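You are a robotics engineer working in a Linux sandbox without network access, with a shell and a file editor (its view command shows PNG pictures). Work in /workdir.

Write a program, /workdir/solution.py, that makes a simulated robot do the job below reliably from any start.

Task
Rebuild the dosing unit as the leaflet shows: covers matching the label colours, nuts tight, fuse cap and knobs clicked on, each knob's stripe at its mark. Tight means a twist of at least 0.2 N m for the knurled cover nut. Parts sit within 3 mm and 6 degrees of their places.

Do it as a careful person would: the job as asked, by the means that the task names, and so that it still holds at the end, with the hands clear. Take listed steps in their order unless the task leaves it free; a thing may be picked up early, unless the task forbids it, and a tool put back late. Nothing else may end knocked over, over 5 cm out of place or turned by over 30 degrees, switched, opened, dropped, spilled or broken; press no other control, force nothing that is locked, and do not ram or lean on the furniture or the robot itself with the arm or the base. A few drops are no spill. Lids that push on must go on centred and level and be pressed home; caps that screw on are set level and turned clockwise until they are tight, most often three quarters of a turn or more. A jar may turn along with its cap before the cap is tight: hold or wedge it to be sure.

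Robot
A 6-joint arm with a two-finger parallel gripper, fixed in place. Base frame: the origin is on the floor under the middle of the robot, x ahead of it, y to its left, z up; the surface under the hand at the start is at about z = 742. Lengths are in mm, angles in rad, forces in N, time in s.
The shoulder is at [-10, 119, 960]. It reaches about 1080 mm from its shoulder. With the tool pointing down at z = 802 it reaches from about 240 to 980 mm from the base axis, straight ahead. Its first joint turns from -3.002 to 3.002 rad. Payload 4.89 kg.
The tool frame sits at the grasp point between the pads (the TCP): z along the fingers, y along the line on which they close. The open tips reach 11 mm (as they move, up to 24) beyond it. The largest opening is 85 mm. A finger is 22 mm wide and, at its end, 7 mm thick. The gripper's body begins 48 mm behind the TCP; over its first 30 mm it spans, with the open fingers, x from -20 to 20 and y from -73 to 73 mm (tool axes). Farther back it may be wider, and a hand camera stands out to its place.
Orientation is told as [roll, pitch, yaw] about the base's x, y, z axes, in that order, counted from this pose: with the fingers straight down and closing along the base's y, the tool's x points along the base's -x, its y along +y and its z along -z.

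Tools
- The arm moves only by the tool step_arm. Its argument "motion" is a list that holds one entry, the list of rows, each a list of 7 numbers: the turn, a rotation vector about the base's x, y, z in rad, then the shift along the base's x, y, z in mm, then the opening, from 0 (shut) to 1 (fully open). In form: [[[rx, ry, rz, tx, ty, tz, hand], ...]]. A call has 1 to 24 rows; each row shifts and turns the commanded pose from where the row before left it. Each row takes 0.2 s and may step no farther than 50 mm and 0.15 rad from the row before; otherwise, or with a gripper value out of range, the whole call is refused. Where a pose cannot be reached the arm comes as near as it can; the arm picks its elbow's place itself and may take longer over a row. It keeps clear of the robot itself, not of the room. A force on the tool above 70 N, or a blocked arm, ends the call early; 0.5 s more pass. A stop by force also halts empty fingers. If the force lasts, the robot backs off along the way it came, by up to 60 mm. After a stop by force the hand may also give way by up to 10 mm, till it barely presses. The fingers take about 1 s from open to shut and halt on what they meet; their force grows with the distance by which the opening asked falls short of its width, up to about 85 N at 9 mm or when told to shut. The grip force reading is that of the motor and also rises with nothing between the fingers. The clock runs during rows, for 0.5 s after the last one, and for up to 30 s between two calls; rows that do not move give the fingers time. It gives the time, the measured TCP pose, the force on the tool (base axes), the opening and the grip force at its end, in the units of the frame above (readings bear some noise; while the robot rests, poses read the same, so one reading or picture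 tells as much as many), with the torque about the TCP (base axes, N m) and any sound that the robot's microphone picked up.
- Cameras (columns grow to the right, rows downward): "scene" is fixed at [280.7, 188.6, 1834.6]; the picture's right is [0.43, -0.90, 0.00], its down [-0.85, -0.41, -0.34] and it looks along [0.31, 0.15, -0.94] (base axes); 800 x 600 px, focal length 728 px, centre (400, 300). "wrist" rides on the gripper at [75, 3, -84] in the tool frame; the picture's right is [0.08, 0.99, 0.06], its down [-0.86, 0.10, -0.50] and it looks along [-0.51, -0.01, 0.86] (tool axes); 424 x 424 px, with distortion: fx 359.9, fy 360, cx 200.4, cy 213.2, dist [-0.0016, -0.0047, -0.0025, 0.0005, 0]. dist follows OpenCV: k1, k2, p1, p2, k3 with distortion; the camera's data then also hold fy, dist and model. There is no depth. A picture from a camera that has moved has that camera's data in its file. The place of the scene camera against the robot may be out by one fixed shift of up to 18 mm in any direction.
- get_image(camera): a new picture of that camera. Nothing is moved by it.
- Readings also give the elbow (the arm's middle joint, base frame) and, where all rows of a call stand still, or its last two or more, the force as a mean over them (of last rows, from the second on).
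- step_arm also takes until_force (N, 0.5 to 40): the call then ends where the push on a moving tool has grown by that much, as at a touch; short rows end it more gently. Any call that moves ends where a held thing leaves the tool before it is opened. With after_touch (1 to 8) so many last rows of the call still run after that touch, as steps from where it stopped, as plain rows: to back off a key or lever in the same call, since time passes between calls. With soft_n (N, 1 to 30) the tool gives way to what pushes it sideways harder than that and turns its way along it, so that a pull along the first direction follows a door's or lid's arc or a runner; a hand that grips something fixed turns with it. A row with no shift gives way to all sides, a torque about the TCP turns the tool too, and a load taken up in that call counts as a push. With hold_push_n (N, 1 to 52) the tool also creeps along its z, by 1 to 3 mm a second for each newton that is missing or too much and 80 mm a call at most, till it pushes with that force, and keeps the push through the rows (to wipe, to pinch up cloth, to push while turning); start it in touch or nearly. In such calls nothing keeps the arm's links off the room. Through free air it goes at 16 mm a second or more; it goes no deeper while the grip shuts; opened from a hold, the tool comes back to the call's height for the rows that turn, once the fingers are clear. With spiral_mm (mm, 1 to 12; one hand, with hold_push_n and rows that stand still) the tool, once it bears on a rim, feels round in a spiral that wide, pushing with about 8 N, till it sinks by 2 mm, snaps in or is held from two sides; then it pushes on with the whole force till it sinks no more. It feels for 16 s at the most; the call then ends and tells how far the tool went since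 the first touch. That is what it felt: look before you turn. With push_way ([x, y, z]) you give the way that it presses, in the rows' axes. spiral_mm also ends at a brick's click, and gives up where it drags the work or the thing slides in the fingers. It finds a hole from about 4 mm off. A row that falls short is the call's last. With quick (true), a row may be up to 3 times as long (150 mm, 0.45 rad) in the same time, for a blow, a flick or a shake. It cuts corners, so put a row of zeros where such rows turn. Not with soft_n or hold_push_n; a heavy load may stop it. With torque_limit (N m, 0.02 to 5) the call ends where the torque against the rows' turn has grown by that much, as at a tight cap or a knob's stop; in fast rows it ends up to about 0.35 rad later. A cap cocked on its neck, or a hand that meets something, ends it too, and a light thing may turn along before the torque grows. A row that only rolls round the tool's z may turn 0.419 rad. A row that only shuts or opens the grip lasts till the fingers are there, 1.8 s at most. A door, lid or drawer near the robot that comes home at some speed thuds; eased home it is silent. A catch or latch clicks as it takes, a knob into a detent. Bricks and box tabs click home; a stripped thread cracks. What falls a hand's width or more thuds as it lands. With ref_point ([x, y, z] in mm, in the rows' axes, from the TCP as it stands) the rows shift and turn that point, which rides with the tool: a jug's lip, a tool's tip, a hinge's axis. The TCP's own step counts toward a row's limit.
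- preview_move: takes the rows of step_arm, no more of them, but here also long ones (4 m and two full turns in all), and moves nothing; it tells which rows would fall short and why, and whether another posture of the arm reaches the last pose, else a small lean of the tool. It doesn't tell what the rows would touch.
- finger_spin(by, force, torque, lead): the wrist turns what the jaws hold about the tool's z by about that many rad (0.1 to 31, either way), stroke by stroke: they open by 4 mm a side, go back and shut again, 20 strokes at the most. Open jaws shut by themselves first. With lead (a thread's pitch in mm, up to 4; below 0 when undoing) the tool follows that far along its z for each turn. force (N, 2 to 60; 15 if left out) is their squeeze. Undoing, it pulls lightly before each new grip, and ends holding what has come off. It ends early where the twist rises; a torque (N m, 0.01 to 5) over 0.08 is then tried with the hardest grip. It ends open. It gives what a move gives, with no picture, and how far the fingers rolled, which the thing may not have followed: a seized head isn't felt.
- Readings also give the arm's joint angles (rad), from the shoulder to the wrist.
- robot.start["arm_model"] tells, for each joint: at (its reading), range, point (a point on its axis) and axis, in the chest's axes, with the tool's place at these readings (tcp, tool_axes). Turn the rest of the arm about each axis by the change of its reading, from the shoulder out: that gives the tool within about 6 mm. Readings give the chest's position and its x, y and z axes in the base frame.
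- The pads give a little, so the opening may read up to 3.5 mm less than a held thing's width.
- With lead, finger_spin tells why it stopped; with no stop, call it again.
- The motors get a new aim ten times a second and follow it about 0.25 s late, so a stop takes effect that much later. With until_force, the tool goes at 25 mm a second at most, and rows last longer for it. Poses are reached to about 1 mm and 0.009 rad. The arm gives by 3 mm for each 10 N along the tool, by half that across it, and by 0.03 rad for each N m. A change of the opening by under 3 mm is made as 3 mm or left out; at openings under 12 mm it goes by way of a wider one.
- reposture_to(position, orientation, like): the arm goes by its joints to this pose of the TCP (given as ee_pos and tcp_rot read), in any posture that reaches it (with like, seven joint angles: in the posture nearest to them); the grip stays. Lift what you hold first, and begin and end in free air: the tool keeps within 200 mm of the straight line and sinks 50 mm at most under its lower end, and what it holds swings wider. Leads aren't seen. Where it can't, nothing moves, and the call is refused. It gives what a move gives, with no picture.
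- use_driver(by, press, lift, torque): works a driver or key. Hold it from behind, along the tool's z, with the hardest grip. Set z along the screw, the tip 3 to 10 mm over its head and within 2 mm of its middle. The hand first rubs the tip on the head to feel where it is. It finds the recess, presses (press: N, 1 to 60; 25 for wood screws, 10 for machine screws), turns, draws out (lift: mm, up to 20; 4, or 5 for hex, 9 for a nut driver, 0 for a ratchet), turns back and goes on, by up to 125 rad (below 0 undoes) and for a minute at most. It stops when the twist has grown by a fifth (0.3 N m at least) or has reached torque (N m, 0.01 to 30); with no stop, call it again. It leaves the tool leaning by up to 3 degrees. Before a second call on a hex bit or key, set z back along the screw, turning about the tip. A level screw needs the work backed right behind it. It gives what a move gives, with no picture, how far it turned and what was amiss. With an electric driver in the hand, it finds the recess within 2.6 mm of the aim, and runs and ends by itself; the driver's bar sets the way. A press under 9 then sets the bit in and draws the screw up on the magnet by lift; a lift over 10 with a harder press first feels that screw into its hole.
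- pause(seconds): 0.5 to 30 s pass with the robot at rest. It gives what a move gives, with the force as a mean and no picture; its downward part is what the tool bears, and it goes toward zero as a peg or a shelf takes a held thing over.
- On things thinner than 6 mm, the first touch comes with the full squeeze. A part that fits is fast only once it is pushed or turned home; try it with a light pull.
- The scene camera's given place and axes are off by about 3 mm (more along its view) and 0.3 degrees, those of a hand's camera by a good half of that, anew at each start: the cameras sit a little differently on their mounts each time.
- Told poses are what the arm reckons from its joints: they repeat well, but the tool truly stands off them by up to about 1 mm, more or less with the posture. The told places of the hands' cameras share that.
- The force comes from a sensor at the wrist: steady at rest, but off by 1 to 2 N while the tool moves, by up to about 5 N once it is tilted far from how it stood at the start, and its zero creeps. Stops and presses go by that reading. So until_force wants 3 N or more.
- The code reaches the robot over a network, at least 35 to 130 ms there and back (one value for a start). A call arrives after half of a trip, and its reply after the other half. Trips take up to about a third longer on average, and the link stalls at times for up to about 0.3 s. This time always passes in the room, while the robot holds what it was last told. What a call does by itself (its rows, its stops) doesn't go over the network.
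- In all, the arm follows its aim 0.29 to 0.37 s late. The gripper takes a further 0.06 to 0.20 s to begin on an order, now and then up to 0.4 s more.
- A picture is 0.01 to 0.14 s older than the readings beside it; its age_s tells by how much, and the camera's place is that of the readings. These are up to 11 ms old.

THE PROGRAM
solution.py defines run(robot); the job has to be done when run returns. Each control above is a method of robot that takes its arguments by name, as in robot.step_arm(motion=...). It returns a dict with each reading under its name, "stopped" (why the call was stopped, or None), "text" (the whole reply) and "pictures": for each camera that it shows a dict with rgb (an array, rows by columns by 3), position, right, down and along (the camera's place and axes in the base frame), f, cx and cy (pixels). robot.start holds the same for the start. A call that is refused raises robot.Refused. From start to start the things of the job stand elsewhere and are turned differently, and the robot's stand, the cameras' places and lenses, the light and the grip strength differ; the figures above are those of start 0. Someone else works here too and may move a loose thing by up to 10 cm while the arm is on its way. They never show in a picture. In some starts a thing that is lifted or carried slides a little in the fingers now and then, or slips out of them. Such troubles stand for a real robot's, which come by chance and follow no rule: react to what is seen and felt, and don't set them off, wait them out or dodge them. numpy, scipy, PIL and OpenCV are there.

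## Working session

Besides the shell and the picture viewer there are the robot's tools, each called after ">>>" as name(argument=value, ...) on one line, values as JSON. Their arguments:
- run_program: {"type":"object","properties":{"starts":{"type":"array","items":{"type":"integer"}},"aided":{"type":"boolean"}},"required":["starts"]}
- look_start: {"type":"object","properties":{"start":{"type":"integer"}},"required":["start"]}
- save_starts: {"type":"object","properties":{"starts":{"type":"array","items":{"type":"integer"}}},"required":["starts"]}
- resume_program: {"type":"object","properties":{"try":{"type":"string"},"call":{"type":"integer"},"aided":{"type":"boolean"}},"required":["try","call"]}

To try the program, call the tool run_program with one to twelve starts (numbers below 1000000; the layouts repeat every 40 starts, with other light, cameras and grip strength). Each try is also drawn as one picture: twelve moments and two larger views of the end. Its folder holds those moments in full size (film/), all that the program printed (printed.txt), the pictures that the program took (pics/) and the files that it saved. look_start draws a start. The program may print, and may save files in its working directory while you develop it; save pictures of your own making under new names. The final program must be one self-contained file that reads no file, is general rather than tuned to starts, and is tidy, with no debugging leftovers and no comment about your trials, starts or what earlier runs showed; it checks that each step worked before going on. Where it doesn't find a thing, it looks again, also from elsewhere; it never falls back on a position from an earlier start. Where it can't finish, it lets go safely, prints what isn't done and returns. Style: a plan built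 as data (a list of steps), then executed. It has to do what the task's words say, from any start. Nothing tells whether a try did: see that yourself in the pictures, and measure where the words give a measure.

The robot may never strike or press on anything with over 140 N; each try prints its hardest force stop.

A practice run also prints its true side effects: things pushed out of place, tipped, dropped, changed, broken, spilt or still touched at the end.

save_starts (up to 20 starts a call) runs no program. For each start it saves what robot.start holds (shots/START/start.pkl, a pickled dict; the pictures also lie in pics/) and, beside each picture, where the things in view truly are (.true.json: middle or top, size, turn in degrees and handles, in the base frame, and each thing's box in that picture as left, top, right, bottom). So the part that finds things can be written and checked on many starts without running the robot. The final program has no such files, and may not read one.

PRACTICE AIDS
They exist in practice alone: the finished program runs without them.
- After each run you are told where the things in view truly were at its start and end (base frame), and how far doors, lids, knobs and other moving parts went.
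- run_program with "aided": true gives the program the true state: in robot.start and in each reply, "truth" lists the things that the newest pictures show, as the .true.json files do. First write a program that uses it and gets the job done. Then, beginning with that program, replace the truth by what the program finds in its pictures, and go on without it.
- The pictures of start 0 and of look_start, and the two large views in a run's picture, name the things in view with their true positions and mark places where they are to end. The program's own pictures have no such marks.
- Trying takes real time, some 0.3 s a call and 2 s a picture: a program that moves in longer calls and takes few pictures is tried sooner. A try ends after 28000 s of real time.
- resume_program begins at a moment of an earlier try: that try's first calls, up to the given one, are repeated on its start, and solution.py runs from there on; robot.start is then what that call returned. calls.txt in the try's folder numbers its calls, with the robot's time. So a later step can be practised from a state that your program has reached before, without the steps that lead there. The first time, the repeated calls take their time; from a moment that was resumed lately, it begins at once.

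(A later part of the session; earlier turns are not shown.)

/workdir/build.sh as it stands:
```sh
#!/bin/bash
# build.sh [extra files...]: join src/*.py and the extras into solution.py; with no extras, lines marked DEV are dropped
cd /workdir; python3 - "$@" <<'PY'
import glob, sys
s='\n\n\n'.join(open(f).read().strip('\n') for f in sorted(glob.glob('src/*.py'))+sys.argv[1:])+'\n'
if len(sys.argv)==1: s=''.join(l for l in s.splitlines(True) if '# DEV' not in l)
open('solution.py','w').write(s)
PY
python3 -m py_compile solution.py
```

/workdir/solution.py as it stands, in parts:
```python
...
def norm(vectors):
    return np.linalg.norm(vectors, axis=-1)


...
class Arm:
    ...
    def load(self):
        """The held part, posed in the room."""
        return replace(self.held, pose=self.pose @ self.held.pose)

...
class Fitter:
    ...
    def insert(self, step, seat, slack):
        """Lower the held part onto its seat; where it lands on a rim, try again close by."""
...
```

```bash
cd /workdir && cat src/50_work.py
```

```text
# ---------------------------------------------------------------------------------- grasps

LEANS = np.radians([-60, -50, -40, -32, -20, 0, 20, 32, 40, 50, 60])
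STAND_OFF = Pose([0, 0, -45])
ATTEMPTS = 8
NUT_TORQUE = 0.3
THREAD_PITCH = 1.0
HEIGHT_TOLERANCE = 2.2
STRIPE_TOLERANCE = np.radians(3)
NEAR_STEPS = [0 * UP, *disc(1.2, 0, corners=6)]
FAR_STEPS = disc(2.2, 0, corners=10)


@dataclass(frozen=True)
class Grasp:
    tool: Pose                  # in the part's frame
    width: float
    cost: float = 0.0
    landing: Pose = Pose()      # how the part is set down if it is not fitted at once

    @property
    def opening(self):
        return min(self.width + PLAY, FULLY_OPEN)


def grasps(part, leans=(0.0,)):
    """The ways to take a part from its top, leaning about the line on which the jaws close."""
    kind, hold = part.kind, np.array(part.kind.hold)
    if kind is TUBE:
        holds = [(hold, 0, kind.width, 0)]
        if any(leans):
            holds += [(hold + [x, 0, 0], 0, kind.width, 1.5) for x in (-20, 20)]
            holds += [(hold, np.pi / 2, BRIDGE_LENGTH, 0),
                      (np.array([0, -5, 1.5]), np.pi / 2, LOOP_WIDTH, 8)]
    else:
        holds = [(hold + aside * heading(yaw) + up * UP, yaw, kind.width, abs(aside) / 3 + up)
                 for yaw, aside, up in product(all_turns(2, 10), (0, -5.5, 5.5), (0, 2.5))]
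    for (tips, yaw, width, cost), flip, lean in product(holds, (0, np.pi), leans):
        width *= part.scale
        tool = tool_pose(tips * part.scale + UP * 12, yaw + flip, lean * heading(yaw + np.pi / 2))
        depth = (12 - 11 * abs(np.sin(lean))) / np.cos(lean) - tip_reach(width)
        yield Grasp(tool @ Pose([0, 0, depth]), width, cost)


def righting_swings(part):
    """The ways (heading, swing, lean of the hand) to turn a toppled part towards upright.

    One that is upside down takes two goes; one in a tight corner is first moved as it lies.
    """
    tilt, yaw = part.pose.tilt, bearing(part.pose.R[:, 2])
    yaws = [yaw, yaw + np.pi][:1 + part.kind.reversible]
    if tilt > 2.9:
        yaws = part.pose.yaw + all_turns(1, 30)
    swings = [tilt] if tilt < 2 else [np.pi / 2] if 90 in part.kind.tilts else [np.pi / 2, 2.0]
    for yaw, swing, extra in product(yaws, swings, (0, -0.25, 0.25)):
        yield yaw, swing, swing / 2 + extra
    yield from product(yaws[0] + all_turns(2, 22.5), [0.0], LEANS)


def righting_grasps(part):
    """The ways to take a toppled part across its widest points."""
    corners = part.corners
    for (yaw, swing, lean), flip, depth in product(righting_swings(part), (0, np.pi), (8, 3)):
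        across, swung = heading(yaw + np.pi / 2), turn(swing * heading(yaw - np.pi / 2))
        extent, width = corners @ across, np.ptp(corners @ across)
        a, b = (corners[abs(extent - end) < 0.6].mean(0) for end in (extent.min(), extent.max()))
        skew = norm(b - a) / width - 1
        if skew < (0.01 if swing else 0.15) and width < FULLY_OPEN - 6:
            tool = tool_pose((a + b) / 2, yaw + flip, lean * across) @ Pose([0, 0, depth])
            for up in (UP, swung[2]):
                lowest = (tool([[-11, 0, 0], [11, 0, 0]]) @ up).min()
                tool = tool.shifted(up * max((corners @ up).min() + 1.2 - lowest, 0))
            turned = replace(part, pose=Pose(R=swung) @ part.pose)
            along = abs(across @ part.pose.R[:, 2])
            cost = 30 * (skew + along * (1 - along)) - 25 * swing - depth / 2
            yield Grasp(part.pose.inverse() @ tool @ Pose([0, 0, -tip_reach(width)]), width, cost,
                        turned.pose.shifted(-turned.foot))


def alike(kind):
    """The turns about its axis that leave a part as it was."""
    return [Pose(R=yawed(angle)) for angle in all_turns(1, 360 / (kind.fold or 24))]


def stands(spot):
    return [Pose(spot, yawed(angle)) for angle in all_turns(1, 20)]


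# ------------------------------------------------------------------------------ handling

class Fitter:
    """Carries out the steps of the plan."""

    def __init__(self, robot):
        self.arm = Arm(robot)
        self.bench = Bench(robot, self.arm)
        self.placed = None      # the part that was let go on its seat, until it is fastened
        self.last_hold = None   # how it lay in the hand, and the opening then

    def seat(self, step):
        unit = self.bench.unit
        return Pose(unit.at(step.seat.p), unit.pose.R @ step.seat.R)

    def seats(self, step):
        return [self.seat(step) @ spin for spin in alike(step.kind)]

    def merit(self, tool, opening, *reliefs):
        """How well the hand fits at this pose; minus infinity if it cannot get there."""
        if not all(map(self.arm.reaches, (tool, tool.shifted(45 * UP), tool @ STAND_OFF))):
            return -np.inf
        gaps = np.array([relief.clearance(tool, opening) for relief in reliefs])
        if gaps[0] < -4:
            return -np.inf
        return (4 * np.sum(np.sqrt(np.clip(gaps, 0, 9)) + np.minimum(gaps, 0))
                - self.bench.crowding(tool) - 0.4 * self.arm.roll(tool) ** 2)

    def choose_grasp(self, part, view, choices, goals):
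        """The best grasp by which to bring the part to one of the goal poses, if any will do."""
        bench = self.bench
        known = bench.relief(part.middle, part.foot[2] - 0.5, but=part)
        solids = [points for thing in [part, *bench.loose] for points in thing.solids()]
        cluttered = known.with_clutter(view.without(bench.unit.at(UNIT_BULK)), bench.table, solids)
        there = bench.relief(goals[0].p, bench.table - 0.5, but=part)
        takes = []
        for grasp in choices:
            tool = part.pose @ grasp.tool
            lean = max(slant(tool), slant(grasp.landing @ grasp.tool))
            merit = self.merit(tool, grasp.opening, known, cluttered)
            takes.append((merit - 3 * lean - grasp.cost, grasp))
        takes.sort(key=lambda take: -take[0])
        options = []
        for (merit, grasp), goal in product(takes[:36], goals):
            tool = goal @ grasp.landing @ grasp.tool
            options.append((merit + self.merit(tool, grasp.opening, there), grasp))
        merit, grasp = max(options, key=lambda option: option[0], default=(-np.inf, None))
        if np.isfinite(merit): print("grasp", round(merit, 1), "lean", round(slant(part.pose @ grasp.tool), 2), "cost", round(grasp.cost, 1), "gaps", [round(float(r.clearance(part.pose @ grasp.tool, grasp.opening)), 1) for r in (known, cluttered)])  # DEV
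        return grasp if np.isfinite(merit) else None

    def choose_goal(self, goals):
        """The index of that goal pose of the held part which suits the hand best."""
        arm, there = self.arm, self.bench.relief(goals[0].p, self.bench.table - 5)
        return np.argmax([self.merit(arm.carrying_to(goal), arm.width + PLAY, there)
                          for goal in goals])

    def pick(self, part, view, grasp):
        arm, bench = self.arm, self.bench
        bench.loose = [other for other in bench.loose if not other.overlaps(part)] + [part]
        bench.fly(part.pose @ grasp.tool @ STAND_OFF, max(grasp.opening, 50))
        close = arm.view()
        seen = fit([close], part, spans=(8, 6, 4, 3, 2))[0]
        if part.kind is HUB and part.upright:
            seen = with_rollers_found([view, close], seen)
        print("pregrasp", round(seen.score, 2), seen.pose.p - part.pose.p, np.degrees(wrap(seen.pose.yaw - part.pose.yaw)).round(1))  # DEV
        note("pregrasp", seen)  # DEV
        if seen.score < 0.35:
            raise Setback(f"the {part.kind.name} is no longer where it was")
        tool = seen.pose @ grasp.tool
        arm.travel(tool @ Pose([0, 0, -28]), opening=grasp.opening, pace=10, rest=2)
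        arm.move(tool, pace=5, until_force=8)
        # Next to a tray's rim, the top edge of an upright part is enough to hold it by.
        overlap = part.kind.height * part.scale - seen.pose.inverse()(arm.tips)[2]
        if norm(arm.pose.p - tool.p) > 2.5 and not (part.upright and overlap > 1.5):
            bench.bumps += [arm.pose(box(-9, 9, y - 3, y + 3, 18, 24))
                            for y in (-arm.width / 2 - 4, arm.width / 2 + 4)]
            raise Setback(f"the fingers met something beside the {part.kind.name}")
        arm.grip(0)
        if not (grasp.width - 4 if part.upright else 4) < arm.width < grasp.width + 2:
            arm.grip(grasp.opening)
            raise Setback(f"the fingers missed the {part.kind.name}")
        bench.loose.remove(part)
        bench.forget(part.middle, part.kind.radius + 40)
        in_hand = arm.pose.inverse() @ seen.pose
        in_hand.p[1] = grasp.tool.inverse().p[1]
        arm.held = replace(seen, pose=in_hand, ground="unknown")

    def let_go(self):
        """Open the fingers and draw them back off the part."""
        arm = self.arm
        arm.ease_off()
        self.last_hold, arm.held = (arm.held, arm.width), None
        arm.grip(arm.width + PLAY)
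        arm.travel(arm.pose @ Pose([0, 0, -38]), pace=10)

    def set_down(self, spot, landing=Pose()):
        """Put the held part on a free spot."""
        arm, goals = self.arm, [stand @ landing for stand in stands(spot)]
        goal = goals[self.choose_goal(goals)]
        tool = arm.carrying_to(goal)
        self.bench.fly(tool.shifted(25 * UP))
        arm.move(tool.shifted(-8 * UP), pace=1.5, until_force=4)
        print("set down at", arm.pose.p - tool.p)  # DEV
        self.bench.expect(arm.held, goal)
        self.let_go()

    def restand(self, part):
        """Fetch a part that lies on its side or too far off, and stand it up within easy reach."""
        spot = self.bench.free_spot(part)
        part, view = self.bench.locate(part.kind)
        choices = grasps(part, LEANS) if part.upright else righting_grasps(part)
        grasp = self.choose_grasp(part, view, choices, stands(spot))
        if not grasp:
            raise Setback(f"the {part.kind.name} is out of reach")
        self.pick(part, view, grasp)
        self.set_down(spot, grasp.landing)

    def take(self, step):
        """Pick up a part for the step in a way that lets it go onto its seat."""
        for _ in range(5):
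            part, view = self.bench.locate(step.kind)
            grasp = part.upright and self.choose_grasp(part, view, grasps(part), self.seats(step))
            if grasp:
                return self.pick(part, view, grasp)
            self.restand(part)
        raise Setback(f"the {step.kind.name} could not be stood up within reach")

    def measure_load(self, view):
        """Find the held part in the picture.

        A shift towards the camera looks much like a slide out of the fingers; a small one is
        taken for the former, a large one for the latter.
        """
        load, frame = self.arm.load, view.tool.R
        spin, yaws = (0.1, (0, -0.07, 0.07)) if load.kind.fold in (1, 2) else (0.0, (0,))
        sliding = freedom((0.1, 1, 5), (0, 0, spin), frame=frame)
        fits = [fit([view], load.moved(-drop * UP, yaw), sliding, (6, 4, 3, 2))[0]
                for drop, yaw in product((0, -3, 3, 6, 9, 12), yaws)]
        found = max(fits, key=lambda part: part.score - 0.01 * norm(part.pose.p - load.pose.p))
        print("slide fits", [(round(h.score, 2), round((load.pose.p - h.pose.p)[2], 1)) for h in fits[::len(yaws)]])  # DEV
        if abs(found.pose.p[2] - load.pose.p[2]) < 2:
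            found = replace(found, pose=found.pose.raised_to(load.pose.p[2]))
        found = fit([view], found, freedom((2, 1, 0), (0, 0, spin), frame=frame), (5, 4, 3, 2))[0]
        if found.kind is KNOB:
            found = with_stripe_found(view, found)
        print("held", round(found.score, 2), (found.pose.p - load.pose.p) @ frame, np.degrees(wrap(found.pose.yaw - load.pose.yaw)).round(1))  # DEV
        if found.score > 0.35:
            self.arm.held = replace(found, pose=view.tool.inverse() @ found.pose)

    def line_up(self, step):
        """Hover over the seat, measure it and the held part, and turn the part to match it."""
        arm, bench = self.arm, self.bench
        hover = UP * (step.joint.rim + 16)
        for _ in range(3):
            best = self.choose_goal(self.seats(step))
            bench.fly(arm.carrying_to(self.seats(step)[best].shifted(hover)))
            view = arm.view()
            self.measure_load(view)
            unit = fit([arm.past_load(view)], bench.unit, freedom((3, 3, 0), (0, 0, 0.01)),
                       (10, 8, 6, 4, 3, 2))[0]
            print("unit", round(unit.score, 2), unit.at(step.seat.p) - self.seat(step).p, np.degrees(wrap(unit.pose.yaw - bench.unit.pose.yaw)).round(2))  # DEV
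            note("hover", arm.load, unit)  # DEV
            if unit.score > 0.37:
                bench.unit = unit
                seat = self.seats(step)[best]
                skew = abs(wrap(seat.yaw - arm.load.pose.yaw))
                if step.kind.fold and skew * step.kind.radius > 0.4:
                    arm.travel(arm.carrying_to(seat.shifted(hover)), rest=2)
                return seat
            bench.find_unit()
        raise Setback("the seat could not be made out")

    def insert(self, step, seat, slack):
        """Lower the held part onto its seat; where it lands on a rim, try again close by."""
        arm, joint, scale = self.arm, step.joint, self.bench.unit.scale
        arm.sounds = ""
        tries = [*product(NEAR_STEPS, [0]), *product([0 * UP], joint.twists),
                 *product(FAR_STEPS, [0])]
        entry = seat.p[2] + joint.inside * scale + slack
        gap, twisted = joint.rim * scale + 1, 0
        for aside, twist in tries:
            aim = Pose(seat.p + aside + UP * (gap + 4), yawed(twist) @ seat.R)
            rise = UP * (aim.p - arm.load.pose.p)
            if twist != twisted:
                arm.travel(arm.pose.shifted(rise), arm.carrying_to(aim), pace=3, rest=2)
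                rise, twisted = 0 * UP, twist
            arm.shift(rise, aim.p - arm.load.pose.p, pace=4, rest=1)
            self.check_load()
            trim = aim.p - UP - arm.load.pose.p
            arm.shift(trim, trim - UP * (gap + 11), pace=2.5, until_force=joint.push)
            if joint.spiral and arm.load.pose.p[2] > entry:
                arm.move(rest=8, hold_push_n=20, spiral_mm=joint.spiral)
            self.check_load()
            print("touch at", arm.load.pose.p - seat.p, np.degrees(wrap(arm.load.pose.yaw - seat.yaw)).round(1), arm.force)  # DEV
            if arm.load.pose.p[2] < entry:
                return
            gap = arm.load.pose.p[2] - seat.p[2]
        raise Setback(f"the {step.kind.name} did not go in")

    def check_load(self):
        if self.arm.width < 4:
            raise Setback(f"the {self.arm.held.kind.name} slipped out of the fingers")

    def excess(self, step):
        """How far the finger tips are from the top of the seated part."""
        top = np.multiply([*step.kind.hold[:2], step.kind.height], self.bench.unit.scale)
        return self.arm.tips - self.seat(step)(top)

    def feel_top(self, step):
        """Touch the seated part with the shut finger tips; return how much too high it stands."""
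        arm = self.arm
        if arm.opening:
            arm.grip(0)
        else:
            arm.ease_off()
            arm.shift(4 * UP, pace=4)
        offset = self.excess(step)
        arm.shift(-at_height(offset, 0), -offset - 9 * UP, pace=3, until_force=10)
        excess = self.excess(step)[2]
        self.placed.pose.p[2] = self.seat(step).p[2] + max(excess, 0)
        print("top at", round(excess, 1), arm.sounds)  # DEV
        return excess

    def check_height(self, step):
        excess = self.feel_top(step)
        if abs(excess) > HEIGHT_TOLERANCE:
            raise Setback(f"the {step.kind.name} stands {excess:.0f} mm off its height")

    def press(self, forces, done):
        """Press on with each of the forces in turn, until `done()` holds."""
        arm = self.arm
        for force in forces:
            if done():
                break
            if force <= 52:
                arm.move(rest=8, hold_push_n=force)
            else:
                arm.shift(-UP * np.clip(0.4 * (force - arm.force[2]), 0, 5), pace=1.5, rest=3)
            print("pressed", force, arm.force, arm.tips, arm.sounds)  # DEV

    def take_back(self):
        """Grip the part on its seat again, as it was held before."""
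        arm, (part, width) = self.arm, self.last_hold
        tool = self.placed.pose @ part.pose.inverse()
        above = tool.shifted(35 * UP)
        arm.travel(arm.pose.raised_to(above.p[2]), pace=10)
        arm.travel(above, opening=width + 12, rest=4)
        arm.shift(tool.p - arm.pose.p, pace=4, until_force=8)
        arm.grip(0)
        arm.held = part

    def is_fast(self):
        """Whether the held part resists a light pull."""
        return not self.arm.shift(8 * UP, pace=1.5, until_force=5) and self.arm.width > 4

    def lay(self, step):
        """Press the part home if it stands proud."""
        if abs(self.feel_top(step)) > HEIGHT_TOLERANCE / 2:
            self.press(step.joint.presses, lambda: self.excess(step)[2] < 0.3)
            self.check_height(step)

    def click(self, step):
        """Press the part until it is heard to snap on, or else is felt to be fast."""
        arm = self.arm
        if not -HEIGHT_TOLERANCE < self.feel_top(step) < step.joint.inside:
            raise Setback(f"the {step.kind.name} does not sit on its seat")
        self.press(step.joint.presses, lambda: "snap" in arm.sounds)
        self.check_height(step)
        if "snap" not in arm.sounds:
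            self.take_back()
            if not self.is_fast():
                raise Setback(f"the {step.kind.name} did not click on")
            self.let_go()

    def screw(self, step):
        """Run the nut down its stud and tighten it."""
        arm = self.arm
        for _ in range(5):
            start = tool_pose(self.seat(step).p + UP * (5 + tip_reach(NUT.width)),
                              yaw_and_lean(arm.pose)[0])
            arm.travel(start.shifted(16 * UP), opening=NUT.width + 10, pace=10, rest=1)
            arm.travel(arm.pose.shifted(start.p - arm.pose.p), pace=4, until_force=8)
            if DEV_SKIP_SPIN(step): arm.travel(arm.pose.shifted(30 * UP)); return  # DEV
            stop = arm.spin(by=24, force=30, torque=NUT_TORQUE, lead=THREAD_PITCH)
            print("spun", self.seat(step).inverse()(arm.pose([0, 0, tip_reach(21)])))  # DEV
            if "rose to the torque" in stop:
                arm.travel(arm.pose.shifted(20 * UP), pace=10)
                return self.check_height(step)
            if "nothing" in stop:
                raise Setback("the nut is not on its stud")
        raise Setback("the nut did not come tight")

    def aim_stripe(self, step):
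        """Look at the knob, and turn it until its stripe points at the mark."""
        arm, seat = self.arm, self.seat(step)
        knob = Thing(KNOB, seat, self.bench.unit.scale)
        for _ in range(6):
            arm.travel(arm.pose.shifted(15 * UP))
            arm.travel(arm.pose.raised_to(seat.p[2] + 80), opening=FULLY_OPEN, rest=5)
            view = arm.view()
            seen = best_of(fit([view], knob.moved(yaw=yaw), freedom((3, 3, 0), (0, 0, 0.1)),
                               (8, 6, 4, 3, 2))[0] for yaw in all_turns(1, 15))
            error = wrap(with_stripe_found(view, seen).pose.yaw - seat.yaw)
            print("check", round(seen.score, 2), seen.pose.p - seat.p, np.degrees(error).round(1))  # DEV
            note("check", seen)  # DEV
            if seen.score < PLAUSIBLE:
                raise Setback("the knob's stripe could not be made out")
            if abs(error) < STRIPE_TOLERANCE:
                return
            self.take_back()
            twist = Pose(seen.pose.p, yawed(-np.clip(error, -0.8, 0.8))) @ Pose(-seen.pose.p)
            arm.travel(twist @ arm.pose, rest=2, torque_limit=0.25)
            self.let_go()
        raise Setback("the knob's stripe does not stay at its mark")

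    def recover(self):
        """After a setback, lift the part off, unless it is gone or is fast on its seat."""
        arm, bench = self.arm, self.bench
        arm.ease_off()
        if self.placed and not arm.held:
            self.take_back()
        elif arm.held:
            arm.grip(0)
        if self.placed and self.is_fast():
            return self.let_go()
        if arm.held and arm.width < 4:
            print("LOST at", arm.load.pose.p)  # DEV
            bench.expect(arm.held, Pose(at_height(arm.tips, bench.table)))
            bench.forget(arm.tips, 400)
            bench.lost.add(arm.held.kind)
            arm.held = None
        self.placed = None
        arm.move(arm.within_reach(arm.pose.shifted(40 * UP)), pace=10)

    def perform(self, step):
        """Fetch the part, set it on its seat and fasten it, trying again after setbacks."""
        print("=====", step.kind.name, step.seat.p)  # DEV
        arm, bench, misfits = self.arm, self.bench, 0
        for attempt in range(ATTEMPTS):
            try:
                if attempt:
                    self.recover()
                if arm.held and misfits in (2, 4):
                    self.set_down(bench.free_spot(arm.load))
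                if not (arm.held or self.placed):
                    self.take(step)
                if not self.placed:
                    seat, misfits = self.line_up(step), misfits + 1
                    self.insert(step, seat, slack=0.8 if misfits > 1 else 0.0)
                    self.placed = arm.load
                    self.let_go()
                for action in step.joint.actions:
                    action(self, step)
                self.placed = None
                return bench.add_to_unit(step.kind, step.seat)
            except SETBACKS as setback:
                print(f"{step.name}: {setback}")
                print(f"SETBACK {setback}", "" if isinstance(setback, Setback) else _tb.format_exc())  # DEV
        raise Impasse(f"the {step.name} could not be fitted")

    def withdraw(self):
        """Put down whatever is still held, and take the hand clear."""
        arm, bench = self.arm, self.bench
        try:
            arm.ease_off()
            if arm.held and self.is_fast():
                self.let_go()
            elif arm.held and arm.width > 4:
                self.set_down(bench.free_spot(arm.load))
            bench.fly(bench.home, FULLY_OPEN)
        except SETBACKS as setback:
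            print(f"The hand could not be withdrawn: {setback}.")
```

```bash
cd /workdir && cat src/30_arm.py src/60_plan.py; cat dev/x_torque.py; cat dev/audit.py; cat dev/wrap.py
```

```text
# ----------------------------------------------------------------------------------- arm

FULLY_OPEN = 85.0
PLAY = 9.0      # by which the fingers open wider than a part
MOST_LEAN = 1.1
CAMERA_BOX = box(40, 100, -25, 25, -125, -70)


class Setback(Exception):
    """An attempt at a step did not work out."""


class Impasse(Exception):
    """The job cannot be finished."""


# A picture or a pose that defeats the arithmetic is a setback like any other.
SETBACKS = (Setback, ValueError, IndexError, cv2.error)


def tool_pose(position, yaw, lean=(0, 0, 0)):
    return Pose(position, turn(lean) @ yawed(yaw) @ FINGERS_DOWN)


def yaw_and_lean(tool):
    axis = np.cross(-UP, tool.R[:, 2])
    lean = unit_vector(axis) * np.arctan2(norm(axis), -tool.R[2, 2])
    return bearing(-(turn(-lean) @ tool.R)[:, 0]), lean


def slant(tool):
    return np.pi - tool.tilt


class Arm:
    """Absolute moves on top of step_arm, the arm's reach, and the hand camera."""

    def __init__(self, robot):
        self.robot, self.reading = robot, robot.start
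        self.opening, self.sounds = min(self.width, FULLY_OPEN), ""
        self.told_mount = self.pose.inverse() @ camera_pose(robot.start["pictures"]["wrist"])
        self.mount = self.told_mount
        self.held = None        # the part between the fingers, posed in the tool frame
        model = robot.start["arm_model"]
        joints, axes = np.array(model["point"]), np.array(model["axis"])
        self.origin = joints[0] + robot.start["chest position"]
        self.length = sum(norm(np.cross(joints[i + 1] - joints[i], axes[1])) for i in (2, 3))
        self.side_offset = (joints[5] - joints[0]) @ axes[1]
        self.wrist_link = abs((joints[6] - joints[5]) @ axes[5])
        self.hand_length = (model["tcp"] - joints[5]) @ axes[6]
        self.roll_limit = model["range"][6][1] - 0.06

    @property
    def pose(self):
        axes = Rotation.from_euler("xyz", self.reading["tcp_rot"]).as_matrix()
        return Pose(self.reading["ee_pos"], axes @ FINGERS_DOWN)

    @property
    def width(self):
        return self.reading["width"]

    @property
    def tips(self):
        return self.pose([0, 0, tip_reach(self.width)])

    @property
    def force(self):
        return np.array(self.reading.get("mean force", self.reading["contact_force"]))

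    @property
    def load(self):
        """The held part, posed in the room."""
        return replace(self.held, pose=self.pose @ self.held.pose)

    def carrying_to(self, goal):
        """The tool's pose at which the held part has this pose."""
        return goal @ self.held.pose.inverse()

    def azimuth(self, point):
        """The first joint's angle that brings the wrist over this point."""
        offset = (point - self.origin)[:2]
        return bearing(offset) - np.arcsin(min(self.side_offset / norm(offset), 1.0))

    def wrist(self, tool):
        """The middle of the last wrist joint, and the directions of the two links before it."""
        middle = tool([0, 0, -self.hand_length])
        across = heading(self.azimuth(middle) + np.pi / 2)
        return middle, unit_vector(np.cross(tool.R[:, 2], across)), across

    def roll(self, tool):
        """The last joint's angle."""
        link = self.wrist(tool)[1]
        return np.arctan2(link @ tool.R[:, 1], -link @ tool.R[:, 0])

    def shortfall(self, tool):
        """The level shift that would bring the pose within reach."""
        middle, link, across = self.wrist(tool)
        offset = middle - self.origin
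        stretch = norm(offset - self.side_offset * across - self.wrist_link * link)
        # Close by and far round to either side, the elbow meets the robot's stand.
        direction = np.clip(bearing(offset), -1.3, 2.1)
        nearest = np.interp(direction, (0.5, 0.9, 1.6, 2.1), (295, 425, 425, 510))
        radius = max(norm(offset[:2]) + min(self.length - 5 - stretch, 0), nearest)
        return radius * heading(direction) - at_height(offset, 0)

    def reaches(self, tool):
        return (norm(self.shortfall(tool)) < 1 and abs(self.roll(tool)) < self.roll_limit
                and slant(tool) < MOST_LEAN)

    def within_reach(self, tool):
        for _ in range(30):
            shift = self.shortfall(tool)
            if norm(shift) < 1:
                break
            tool = tool.shifted(shift)
        return tool

    def bulk(self, tool):
        """Points on the gripper's body, the camera and the underside of the wrist."""
        middle, link, across = self.wrist(tool)
        joints = middle - np.cumsum([0 * UP, self.wrist_link * link, self.side_offset * across], 0)
        return np.vstack([tool(np.vstack([CAMERA_BOX, *hand_boxes(0)[-2:]])),
                          *(joint + disc(40, -48, corners=8) for joint in joints)])

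    def between(self, start, goal, pace):
        """One pose for each row from start to goal, never rolling past the last joint's stop."""
        ends = []
        for tool in (start, goal):
            yaw, lean = yaw_and_lean(tool)
            unwound = self.azimuth(self.wrist(tool)[0]) - self.roll(tool)
            ends.append(np.r_[tool.p, unwound + wrap(yaw - unwound), lean])
        change = ends[1] - ends[0]
        count = int(max(norm(change[:3]) / pace, (abs(change[3]) + norm(change[4:])) / 0.14)) + 1
        return [tool_pose(row[:3], row[3], row[4:]) for row in np.linspace(*ends, count + 1)[1:]]

    def call(self, control, **arguments):
        try:
            self.reading = control(**arguments)
        except self.robot.Refused as refusal:
            raise Setback(f"a move was refused ({refusal})") from refusal
        self.sounds += str(self.reading.get("heard", ""))

    def move(self, *goals, pace=47.0, opening=None, rest=0, **options):
        """Go through the poses at `pace` mm a row. Returns False if the move was cut short."""
        if opening is not None:
            self.opening = float(np.clip(opening, 0, FULLY_OPEN))
        path = [self.pose]
        for goal in goals:
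            path += self.between(path[-1], goal, pace)
        path += [path[-1]] * rest
        for first in range(0, len(path) - 1, 24):
            leg = path[first:first + 25]
            rows = [np.r_[turn_vector(b.R @ a.R.T), b.p - a.p, self.opening / FULLY_OPEN]
                    .round(6).tolist() for a, b in zip(leg, leg[1:])]
            self.call(self.robot.step_arm, motion=[rows], **options)
            if self.reading["stopped"] or "out of reach" in self.reading["text"]:
                return False
        return True

    def shift(self, *offsets, **options):
        """A move without any turn, which is the most exact kind."""
        return self.move(*map(self.pose.shifted, offsets), **options)

    def ease_off(self):
        """Take back a downward push, so that the hand does not lunge when it opens."""
        for _ in range(4):
            if self.force[2] > 4:
                self.shift(UP * 0.36 * self.force[2], pace=5, rest=2)

    def travel(self, *goals, **options):
        """A move through free air."""
        if not self.move(*goals, **options):
            raise Setback(f"the arm was stopped ({self.reading['stopped'] or 'out of reach'})")

    def grip(self, opening):
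        self.move(opening=opening, rest=1)

    def spin(self, **options):
        """Turn what is between the fingers; return why that ended early, if it did."""
        self.call(self.robot.finger_spin, **options)
        self.opening = self.width
        return self.reading["stopped"] or ""

    def picture(self):
        picture = self.robot.get_image(camera="wrist")["pictures"]["wrist"]
        return dict(picture, width=self.width)

    def view(self, picture=None):
        picture = picture or self.picture()
        tool = camera_pose(picture) @ self.told_mount.inverse()
        return View(picture, tool @ self.mount, tool, picture["width"])

    def past_load(self, view):
        """The view with the held part masked out."""
        for points in self.load.solids() if self.held else ():
            view = view.without(points)
        return view
# ------------------------------------------------------------------------------------ plan

@dataclass(frozen=True)
class Joint:
    """How a part goes onto its seat."""
    rim: float              # this far above its seat, a part that is set off centre comes to a stop
    inside: float           # from this far above its seat on, it is guided and can be let go
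    actions: tuple = (Fitter.lay,)  # what is done with it after that
    push: float = 12        # the force with which it is set in while held
    presses: tuple = (25,)  # and those with which it is then pressed home
    twists: tuple = ()      # turns to try if it does not go in
    spiral: float = 0       # how far to feel around for a narrow hole


PUSH_FIT = (25, 40, 52, 52, 58, 62)
IN_TRACK = Joint(16, 6.5)
ON_SHAFT = Joint(12, 7.5, twists=tuple(0.09 * k * way for k in range(1, 9) for way in (1, -1)))
OVER_STUDS = Joint(16, 9)
THREAD = Joint(11, 8.1, (Fitter.screw,), push=10)
IN_HOLDER = Joint(23, 20.3, push=8, presses=PUSH_FIT, spiral=2.5)
CAP_CATCH = Joint(25, 6, (Fitter.click,), presses=PUSH_FIT)
KNOB_CATCH = Joint(10, 6, (Fitter.click, Fitter.aim_stripe), presses=PUSH_FIT)


@dataclass(frozen=True)
class Step:
    name: str
    kind: Kind
    seat: Pose          # in the unit's frame
    joint: Joint


def make_plan(colours):
    """The leaflet's steps, given the label colour of each pump."""
    pumps = list(zip(("left pump", "middle pump", "right pump"), BAYS))
    return [
        *(Step(f"tube of the {pump}", TUBE, Pose([x, PUMP_Y, 0]), IN_TRACK) for pump, x in pumps),
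        *(Step(f"hub of the {pump}", HUB, Pose([x, PUMP_Y, 0]), ON_SHAFT) for pump, x in pumps),
        *(Step(f"{colour} cover of the {pump}", COVERS[colour],
               Pose([x, PUMP_Y, 16], yawed(STUD_ANGLE)), OVER_STUDS)
          for (pump, x), colour in zip(pumps, colours)),
        *(Step(f"{stud} nut of the {pump}", NUT, Pose([*stud_place(x, side), 21]), THREAD)
          for pump, x in pumps for stud, side in (("rear", -1), ("front", 1))),
        Step("fuse", FUSE, Pose([HOLDER_X, KNOB_Y, 0]), IN_HOLDER),
        Step("fuse cap", CAP, Pose([HOLDER_X, KNOB_Y, 13.5]), CAP_CATCH),
        *(Step(f"knob of the {pump}", KNOB, Pose([x, KNOB_Y, 0]), KNOB_CATCH) for pump, x in pumps),
    ]


def label_colours(views, unit):
    """The colour of each bay's label."""
    spots = np.array([[x, LABEL_Y + y, 0] for x in range(-30, 31, 2) for y in (-5, 0, 5)])
    labels = [np.vstack([view.colours(points)[view.shows(points)] for view in views])
              for points in (unit.at(spots + [bay, 0, 0]) for bay in BAYS)]
    return max(permutations(COVERS), key=lambda colours: sum(
        may_be(seen, [PAINT_NAMES.index(colour)]).mean() for seen, colour in zip(labels, colours)))


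def run(robot):
    fitter = Fitter(robot)
    plan = []
    try:
        views = fitter.bench.survey()
        plan = make_plan(label_colours(views, fitter.bench.unit))
        while plan:
            fitter.perform(plan[0])
            del plan[0]
        print("The dosing unit is rebuilt.")
        print("ALL DONE")  # DEV
    except (Impasse, *SETBACKS) as setback:
        print(f"Stopped, as {setback}.")
        print("Not done:", ", ".join(step.name for step in plan) or "the whole job")
        print("FAILED", setback)  # DEV
    if fitter.bench.unit and not fitter.arm.held: fitter.bench.look(fitter.bench.unit.pose.p, 330, pitch=0.3)  # DEV
    fitter.withdraw()
import numpy as np
def run(robot):
    R=[robot.start]
    def go(rows,**k):
        R[0]=robot.step_arm(motion=[rows],**k); return R[0]
    def st(tag):
        r=R[0]; n=min([t for t in r['truth'] if 'nut' in t['name']],key=lambda t:np.linalg.norm(np.subtract(t['centre'],r['ee_pos']))); u=[t for t in r['truth'] if 'unit' in t['name']][0]
        print(f"{tag}{np.degrees(r['tcp_rot'][2]):.0f}/{n['yaw']:.0f}/u{u['yaw']:.0f} M{r['moment'][2]} F{r['contact_force'][2]:.0f}", *([r['ee_pos'],r['contact_force'],r['width']] if tag else []), r.get('heard') or '', (r['stopped'] or '')[:30], end='|')
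        return r['moment'][2]>2 or 'crack' in str(r.get('heard'))
    p0=np.array(R[0]['ee_pos']); y0=R[0]['tcp_rot'][2]
    for s in range(6):
        go([[0]*7]); st('grip')
        go([[0]*7]*5,hold_push_n=25); st('push')
        for i in range(12):
            go([[0,0,-.05,0,0,0,0]],hold_push_n=25)
            if st(''): return
        go([[0,0,0,0,0,.3*max(R[0]['contact_force'][2],0),0]]+[[0]*7]); st('ease')
        go([[0]*6+[.38]]); d=p0-R[0]['ee_pos']; a=y0-R[0]['tcp_rot'][2]
        go([[0,0,a/6,*(d/6),.38]]*6); print()
def DEV_SKIP_SPIN(step): return False
_withdraw = Fitter.withdraw; _perform = Fitter.perform; _DONE = []
def _p(self, step):
    _perform(self, step); _DONE.append((step, yaw_and_lean(self.arm.pose)[0]))
def _w(self):
    arm, bench = self.arm, self.bench
    def truth(p):
        t = min(arm.robot.get_image(camera='wrist')['truth'], key=lambda t: norm(np.subtract(t['centre'], p)))
        return t['name'].split()[-1], t['centre'][2], t['yaw']
    try:
      for step, yaw in _DONE:
        seat = self.seat(step)
        if step.kind in (NUT, CAP, KNOB):
            tool = tool_pose(seat.p + UP * (step.kind.height - 8 + tip_reach(step.kind.width)), yaw)
            if step.kind is NUT: tool = max((tool_pose(tool.p, y) for y in all_turns(1, 15)), key=lambda t: self.merit(t, 31, bench.relief(seat.p, bench.table)))
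            bench.fly(tool.shifted(20 * UP), step.kind.width + 10); arm.move(rest=4); arm.shift(tool.p - arm.pose.p, pace=4, until_force=8); arm.grip(0); arm.move(rest=3)
            if step.kind is NUT:
                a, m0, y0 = truth(seat.p + 7 * UP), arm.reading['moment'][2], arm.pose.yaw; M = []
                for _ in range(12):
                    arm.call(arm.robot.step_arm, motion=[[[0, 0, -0.02, 0, 0, 0, 0], [0] * 7, [0] * 7]]); M.append(round(arm.reading['moment'][2] - m0, 2))
                    if abs(M[-1]) > .22: break
                print('AUDIT', step.name, a, truth(seat.p + 7 * UP), m0, M, np.degrees(wrap(arm.pose.yaw - y0)).round(1))
            else: print('AUDIT', step.name, 'fast', self.is_fast(), arm.force)
            arm.grip(arm.width + 9); arm.travel(arm.pose.shifted(30 * UP), pace=10)
    except Exception: print('AUDIT', _tb.format_exc())
    _withdraw(self)
Fitter.withdraw, Fitter.perform = _w, _p
import pickle as _pk, time as _tm, traceback as _tb
np.set_printoptions(precision=2, suppress=True, linewidth=200, legacy='1.25')
_KNOWN = {'time_s','ee_pos','tcp_rot','contact_force','moment','width','grasp_force','stopped','text','pictures','joint angles','elbow','chest position','chest axes','truth','arm_model',"joints allow a turn about the tool's z of",'mean force'}
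class _Rec:
    def __init__(s, r): s.r = r; s.start = r.start; s.Refused = r.Refused; s.n = 0; s.log = [dict(n=0, call='start', kw={}, reply=s.slim(r.start))]
    def slim(s, r):
        d = {k: v for k, v in r.items() if k != 'pictures'}
        d['pictures'] = {c: {k: v for k, v in p.items() if k != 'rgb'} for c, p in (r.get('pictures') or {}).items()}
        return d
    def __getattr__(s, name):
        def call(**kw):
            r = getattr(s.r, name)(**kw); s.n += 1
            who = [f.name for f in _tb.extract_stack()[:-1] if f.name not in ('move', 'call', 'spin', 'travel', 'run', '_run', '<module>', 'picture', 'view', '<listcomp>', '<genexpr>')][-2:]
            s.log.append(dict(n=s.n, call=name, kw=kw, who=who, reply=s.slim(r)))
            if 'ee_pos' in r:
                print(f"  #{s.n} {'/'.join(who)} {name if name != 'step_arm' else len(kw['motion'][0])} { {k: v for k, v in kw.items() if k != 'motion'} or ''} t{r['time_s']} {r['ee_pos']} {r['tcp_rot']} F{r['contact_force']} Mz{r['moment'][2]} w{r['width']}/{r['grasp_force']}", {k: str(v).replace("the force on the tool changed by as much as was asked; the commanded pose now lies on the row's line, as far along as the tool got", 'TOUCH') for k, v in r.items() if k not in _KNOWN} or '')
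            else: print(f"  #{s.n} {'/'.join(who)} {name}")
            return r
        return call
NOTES = []; _R = []
def note(tag, *things): NOTES.append((tag, _R[0].n, [(t.kind.name, t.pose.p, t.pose.R, t.scale, t.ground, t.score, t.shape.solids if t.kind is UNIT else None) for t in things]))
_run = run
def run(robot):
    rec = _Rec(robot); t0 = _tm.time(); _R[:] = [rec]
    try: _run(rec)
    finally:
        _pk.dump(dict(log=rec.log, notes=NOTES), open('log.pkl', 'wb')); print('real', round(_tm.time() - t0), 'cpu', round(_tm.process_time()))
        print('\n' * 1 + ' ' * 2600)
NOTES = []
def DEV_SKIP_SPIN(step): return step.seat.p[0] < 100
```

```bash
cd /workdir && ls runs | tail -20; grep -n "finger_spin" runs/027_start2021/calls.txt | cut -c1-200; cat dev/t_spin.py
```

```text
025_start2005
025_start2006
025_start2007
025_start2008
025_start2009
026_start2010
026_start2011
026_start2012
026_start2013
026_start2014
026_start2015
026_start2016
026_start2017
026_start2018
026_start2019
026_start2020
026_start2044
027_start2021
027_start2022
028_start2021
281:281 699.8 s finger_spin
284:284 768.0 s finger_spin
287:287 795.7 s finger_spin
308:308 904.4 s finger_spin
311:311 972.6 s finger_spin
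314:314 999.1 s finger_spin
335:335 1106.5 s finger_spin
338:338 1174.6 s finger_spin
341:341 1203.0 s finger_spin
367:367 1319.4 s finger_spin
370:370 1388.9 s finger_spin
373:373 1417.1 s finger_spin
394:394 1526.0 s finger_spin
397:397 1597.1 s finger_spin
400:400 1625.1 s finger_spin
431:431 1765.5 s finger_spin
434:434 1833.6 s finger_spin
437:437 1859.0 s finger_spin
from lib import *
for d in sorted(glob.glob(f'runs/{sys.argv[1]}*')):
    r=Run(d); last=None; print(d)
    for e in r.log[1:]:
        R=e['reply']
        if 'ee_pos' not in R: continue
        u=[t for t in R['truth'] if 'unit' in t['name']]; now=u and [*u[0]['centre'][:2],u[0]['yaw']]
        if e['call']=='finger_spin' or (last and now and norm(np.subtract(now,last))>2.5):
            print(e['n'],e['who'][-1],e['call'][:6],round(R['time_s']-t0),'s',np.subtract(R['ee_pos'],p0),now,'F',R['contact_force'],'M',R['moment'][2],(R['stopped'] or '')[:int(sys.argv[2])],{k:v for k,v in R.items() if 'roll' in k or k=='heard'})
        last=now or last; t0=R['time_s']; p0=R['ee_pos']
```

```bash
cd /workdir && python3 - <<'E'
import sys; sys.path.insert(0,'dev')
import pickle
L=pickle.load(open('runs/027_start2021/log.pkl','rb'))['log']
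import numpy as np
for e in L:
    if e['call']=='finger_spin':
        r=e['reply']; n=min([t for t in r['truth'] if 'nut' in t['name']],key=lambda t:np.linalg.norm(np.subtract(t['centre'],r['ee_pos']))); u=[t for t in r['truth'] if 'unit' in t['name']][0]
        print(e['n'], n['yaw'], n['centre'][2], u['yaw'], u['centre'][:2], (r['stopped'] or '')[:200], {k:v for k,v in r.items() if 'roll' in k})
print(L[287]['reply']['text'][:1500])
E
cat > dev/x_spin.py <<'E'
import numpy as np
TORQUES=[0.08,0.15,0.2,0.25,0.3]
def run(robot):
    R=[robot.start]
    def st(tag):
        r=R[0]; n=min([t for t in r['truth'] if 'nut' in t['name']],key=lambda t:np.linalg.norm(np.subtract(t['centre'],r['ee_pos']))); u=[t for t in r['truth'] if 'unit' in t['name']][0]
        print(f"{tag} t{r['time_s']} hand {np.degrees(r['tcp_rot'][2]):.0f} nut {n['yaw']:.0f} z{n['centre'][2]} u{u['yaw']:.1f} {u['centre'][:2]} rel {n['yaw']-u['yaw']:.0f}", r['ee_pos'],r['width'], r.get('heard') or '', (r['stopped'] or '')[:150],{k:v for k,v in r.items() if 'roll' in k})
    st('start')
    for T in TORQUES:
        R[0]=robot.finger_spin(by=24,force=30,torque=T,lead=1.0); st(T)
E
cp dev/x_spin.py solution.py
```

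```text
281 84.0 840.0 -1.0 [567.0, 371.0]  {'fingers rolled': 17.977}
284 -106.0 838.0 -1.0 [568.0, 371.0]  {'fingers rolled': 15.882}
287 144.0 837.0 -3.0 [566.0, 368.0] the twist at the wrist rose to the torque asked for {'fingers rolled': 1.361}
308 144.0 837.0 -3.0 [566.0, 368.0]  {'fingers rolled': 19.548}
311 144.0 837.0 -3.0 [566.0, 368.0]  {'fingers rolled': 15.708}
314 144.0 837.0 -3.0 [565.0, 368.0] the twist at the wrist rose to the torque asked for {'fingers rolled': 0.087}
335 -18.0 840.0 -3.0 [565.0, 369.0]  {'fingers rolled': 18.151}
338 162.0 838.0 -3.0 [565.0, 369.0]  {'fingers rolled': 15.708}
341 40.0 837.0 -17.0 [550.0, 361.0] the twist at the wrist rose to the torque asked for {'fingers rolled': 1.536}
367 -15.0 840.0 -17.0 [550.0, 361.0]  {'fingers rolled': 18.326}
370 166.0 838.0 -17.0 [550.0, 361.0]  {'fingers rolled': 15.708}
373 88.0 837.0 -17.0 [550.0, 361.0] the twist at the wrist rose to the torque asked for {'fingers rolled': 1.449}
394 58.0 840.0 -17.0 [550.0, 361.0]  {'fingers rolled': 17.977}
397 -131.0 838.0 -17.0 [550.0, 361.0]  {'fingers rolled': 15.882}
400 126.0 837.0 -20.0 [549.0, 363.0] the twist at the wrist rose to the torque asked for {'fingers rolled': 1.379}
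431 126.0 837.0 -19.0 [549.0, 364.0]  {'fingers rolled': 19.373}
434 126.0 837.0 -19.0 [548.0, 364.0]  {'fingers rolled': 15.708}
437 126.0 837.0 -19.0 [548.0, 364.0] the twist at the wrist rose to the torque asked for {'fingers rolled': 0.297}
time_s: 795.7
ee_pos: [434.4, 429.2, 860.9]
tcp_rot: [0.004, -0.002, -0.622]
contact_force: [0.1, 0.0, 0.0]
mean force: [0.12, -0.2, 0.14]
moment: [-0.01, 0.0, -0.01]
width: 32.4
grasp_force: 0.1
joint angles: [0.616, 0.37, 0.0, 1.904, 2.278, 1.571, 1.237]
elbow: [181.8, 95.1, 1356.0]
chest position: [-0.0, 0.1, 960.0]
chest axes: [[1.0, 0.0, 0.0], [0.0, 1.0, 0.0], [0.0, 0.0, 1.0]]
fingers rolled: 1.361
strokes: 3
stopped: the twist at the wrist rose to the torque asked for
```

>>> resume_program(try="027_start2021", call=286, aided=true)

```text
start 2021: the program ran to its end; ended at 848 s after 5 calls; force stops 0; side effects: the hand isn't clear of dosing base; picture: runs/029_start2021/film.png
truly, at the start (base frame, mm): white dosing unit middle [569.0, 370.0, 796.0], turned -1.0 degrees; cream squeeze tube middle [716.0, 551.0, 765.0], turned 143.0 degrees; orange roller hub middle [607.0, 548.0, 767.0], turned 3.0 degrees; red pump cover middle [600.0, 623.0, 765.0], turned -82.0 degrees; cream squeeze tube middle [739.0, 666.0, 765.0], turned -8.0 degrees; orange roller hub middle [578.0, 750.0, 767.0], turned 152.0 degrees; blue pump cover middle [756.0, 72.0, 765.0], turned 82.0 degrees; cream squeeze tube middle [652.0, 89.0, 765.0], turned 54.0 degrees; orange roller hub middle [754.0, -29.0, 767.0], turned 8.0 degrees; yellow pump cover middle [658.0, 727.0, 765.0], turned 150.0 degrees; ceramic fuse middle [552.0, -38.0, 773.0], turned 162.0 degrees; knurled cover nut middle [580.0, 695.0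, 761.0], turned -24.0 degrees; knurled cover nut middle [528.0, 639.0, 761.0], turned 75.0 degrees; black speed knob middle [667.0, -6.0, 762.0], turned 82.0 degrees; knurled cover nut middle [532.0, 595.0, 761.0], turned -114.0 degrees; knurled cover nut middle [557.0, 110.0, 761.0], turned 6.0 degrees
truly, at the end (base frame, mm): white dosing unit middle [566.0, 367.0, 796.0], turned -3.0 degrees; cream squeeze tube middle [472.0, 393.0, 821.0], turned -3.0 degrees; red pump cover middle [472.0, 404.0, 836.0], turned -3.0 degrees; cream squeeze tube middle [663.0, 382.0, 821.0], turned -3.0 degrees; blue pump cover middle [567.0, 399.0, 836.0], turned 177.0 degrees; cream squeeze tube middle [567.0, 388.0, 821.0], turned -3.0 degrees; yellow pump cover middle [663.0, 394.0, 836.0], turned 177.0 degrees; ceramic fuse middle [552.0, -38.0, 773.0], turned 162.0 degrees; knurled cover nut middle [580.0, 695.0, 761.0], turned -24.0 degrees; knurled cover nut middle [528.0, 639.0, 761.0], turned 75.0 degrees; black speed knob middle [667.0, -6.0, 762.0], turned 82.0 degrees; knurled cover nut middle [532.0, 595.0, 761.0], turned -114.0 degrees; knurled cover nut middle [433.0, 429.0, 837.0], turned 150.0 degrees; black speed knob middle [642.0, -60.0, 762.0], turned -138.0 degrees; knurled cover nut middle [579.0, 25.0, 761.0], turned -145.0 degrees; black speed knob middle [602.0, -5.0, 762.0], turned 178.0 degrees
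start t771.0 hand -120 nut -106 z838.0 u-1.0 [568.0, 371.0] rel -105 [433.9, 428.4, 861.0] 32.4   {}
0.08 t795.4 hand -21 nut 171 z837.0 u-1.0 [568.0, 371.0] rel 172 [434.2, 429.2, 861.1] 32.4  the twist at the wrist rose to the torque asked for {'fingers rolled': 1.361}
0.15 t808.6 hand -26 nut 161 z837.0 u-1.0 [567.0, 371.0] rel 162 [434.2, 429.0, 861.2] 32.1  the twist at the wrist rose to the torque asked for {'fingers rolled': 0.087}
0.2 t821.6 hand -27 nut 152 z837.0 u-2.0 [567.0, 371.0] rel 154 [434.6, 429.2, 861.3] 31.2  the twist at the wrist rose to the torque asked for {'fingers rolled': 0.0}
0.25 t834.6 hand -28 nut 151 z837.0 u-2.0 [567.0, 369.0] rel 153 [434.6, 428.9, 861.3] 31.2  the twist at the wrist rose to the torque asked for {'fingers rolled': 0.0}
0.3 t847.6 hand -29 nut 150 z837.0 u-3.0 [566.0, 367.0] rel 153 [434.6, 428.4, 861.2] 31.2  the twist at the wrist rose to the torque asked for {'fingers rolled': 0.0}
```

```bash
cd /workdir && ./build.sh && cmp solution.py old/solution_026.py
```

```text
(no output)
```

```bash
cd /workdir && head -c 1500 dev/base.py; echo; echo ----; tr '|' '\n' < runs/028_start2021/printed.txt | grep -E "grip|push|ease" | head -20; echo; python3 - <<'E'
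import pickle, numpy as np
for run in ('027_start2021','027_start2022'):
    L=pickle.load(open(f'runs/{run}/log.pkl','rb'))['log']
    print([(round(a['reply']['joint angles'][6],2), round(b['reply']['joint angles'][6],2)) for a,b in zip(L,L[1:]) if b['call']=='finger_spin'])
E
grep -n "NUT\b\|^def stud_place\|STUD_" src/10_shapes.py | head -20
```

```text
import numpy as np, cv2, pickle, time
from scipy.spatial.transform import Rotation as Rot
R0 = np.diag([-1., 1., -1.])
def rz(a): return Rot.from_rotvec([0, 0, a]).as_matrix()
def rv(v): return Rot.from_rotvec(v).as_matrix()
def pose_of(r): return np.array(r['ee_pos'], float), Rot.from_euler('xyz', r['tcp_rot']).as_matrix() @ R0
class Arm:
    def __init__(s, robot):
        s.r = robot; s.last = robot.start; s.p, s.R = pose_of(robot.start); s.hand = min(1., robot.start['width'] / 85); s.shots = []
    def rows(s, p, R, step=45., turn=.14, hand=None):
        d = np.asarray(p, float) - s.p; w = Rot.from_matrix(R @ s.R.T).as_rotvec()
        n = max(1, int(np.ceil(max(np.linalg.norm(d) / step, np.linalg.norm(w) / turn))))
        return [[*(w / n), *(d / n), s.hand]] * n
    def go(s, p, R=None, step=45., turn=.14, hand=None, still=0, **kw):
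        R = s.R if R is None else R
        if hand is not None: s.hand = hand / 85
        rows = s.rows(p, R, step, turn) + [[0] * 6 + [s.hand]] * still
        for i in range(0, len(rows), 24):
            s.last = s.r.step_arm(motion=[[[float(x) for x in r] for r in rows[i:i + 24]]], **kw)
            if s.last['stopped'] or any('reach' in k for k in s.last):
                s.p, s.R = pose_of(s.last); return s.last
        s.p, s.R = np.array(p, float), R
        return s.last
    def grip(s, w):
        return s.go(s.p, hand=w)
    def show(s, tag=''):
        r = s.last
        print(tag, 't', r['time_s'], 'cmd', np.round(s.p, 1), '
----
grip-120/-107/u-1 M0.03 F0 [433.7, 428.6, 861.0] [-1.8, 1.0, 0.3] 21.6  
push-120/-107/u-1 M0.03 F24 [433.7, 428.5, 861.0] [-5.3, -3.6, 23.8] 21.6  
ease-141/-128/u-1 M0.0 F6 [437.5, 424.5, 860.7] [-3.3, 3.2, 6.2] 21.6  
grip-121/-127/u-1 M-0.02 F1 [434.8, 426.7, 858.3] [2.6, -1.6, 1.4] 20.7  
push-121/-127/u-1 M-0.03 F24 [434.8, 426.6, 858.3] [-2.5, -4.9, 23.6] 20.7  
ease-141/-146/u-1 M0.0 F6 [437.0, 423.3, 858.0] [-3.3, 3.9, 6.4] 20.7  
grip-120/-147/u-1 M0.01 F2 [435.6, 427.2, 858.9] [2.7, -1.9, 1.9] 21.6  
push-120/-147/u-1 M0.01 F24 [435.6, 427.2, 858.9] [-2.5, -4.7, 24.0] 21.6  
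ease-141/-167/u0 M0.01 F8 [437.5, 424.1, 858.8] [-1.9, 4.1, 8.1] 21.6  
grip-121/-166/u0 M-0.01 F0 [435.1, 427.2, 857.3] [2.7, -1.9, 0.4] 20.1  
push-121/-166/u0 M-0.02 F26 [435.1, 427.2, 857.3] [-2.9, -5.3, 25.5] 20.1  
ease-141/174/u0 M-0.1 F7 [437.8, 422.0, 856.9] [-1.8, 1.5, 7.1] 20.1  
grip-121/174/u0 M-0.1 F-0 [433.7, 428.5, 858.7] [2.7, -0.2, -0.1] 21.9  
push-121/174/u0 M-0.09 F26 [433.5, 428.6, 858.6] [-1.7, -5.3, 26.2] 21.9  
ease-140/162/u0 M0.21 F7 [436.5, 424.0, 857.7] [-2.3, 4.3, 7.4] 21.6  
grip-121/162/u0 M0.28 F0 [435.1, 427.5, 858.9] [2.4, -0.5, 0.2] 21.6  
push-120/162/u0 M0.0 F23 [434.9, 427.6, 858.9] [-0.9, -5.1, 23.2] 21.6  
ease-141/151/u0 M0.11 F6 [438.6, 422.8, 857.7] [-1.1, 4.6, 6.3] 21.9  

[(0.29, 2.55), (2.54, 2.71), (2.71, 1.24), (-1.17, 2.67), (2.67, 2.66), (2.66, -0.02), (0.23, 2.67), (2.67, 2.68), (2.67, 1.42), (0.08, 2.68), (2.68, 2.67), (2.67, 1.17), (0.29, 2.54), (2.54, 2.71), (2.71, 1.36), (-1.07, 2.59), (2.59, 2.58), (2.58, -0.12)]
[(0.09, 2.69), (2.69, 0.93), (-1.75, 2.62), (2.61, -0.17), (0.87, 2.62), (2.61, 1.67), (-0.41, 2.56), (2.55, 0.65), (-0.09, 2.69), (2.69, 0.96), (-0.5, 2.64), (2.63, 0.23)]
51:STUD_RADIUS, STUD_ANGLE = 46.0, np.radians(-30)
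58:def stud_place(bay, side):
59:    return (np.array([bay, PUMP_Y, 0]) + side * STUD_RADIUS * heading(STUD_ANGLE))[:2]
102:    for x in (-STUD_RADIUS, STUD_RADIUS):
154:NUT = Kind("nut", nut_shape(), level=13.2, radius=11, height=13.5,
```

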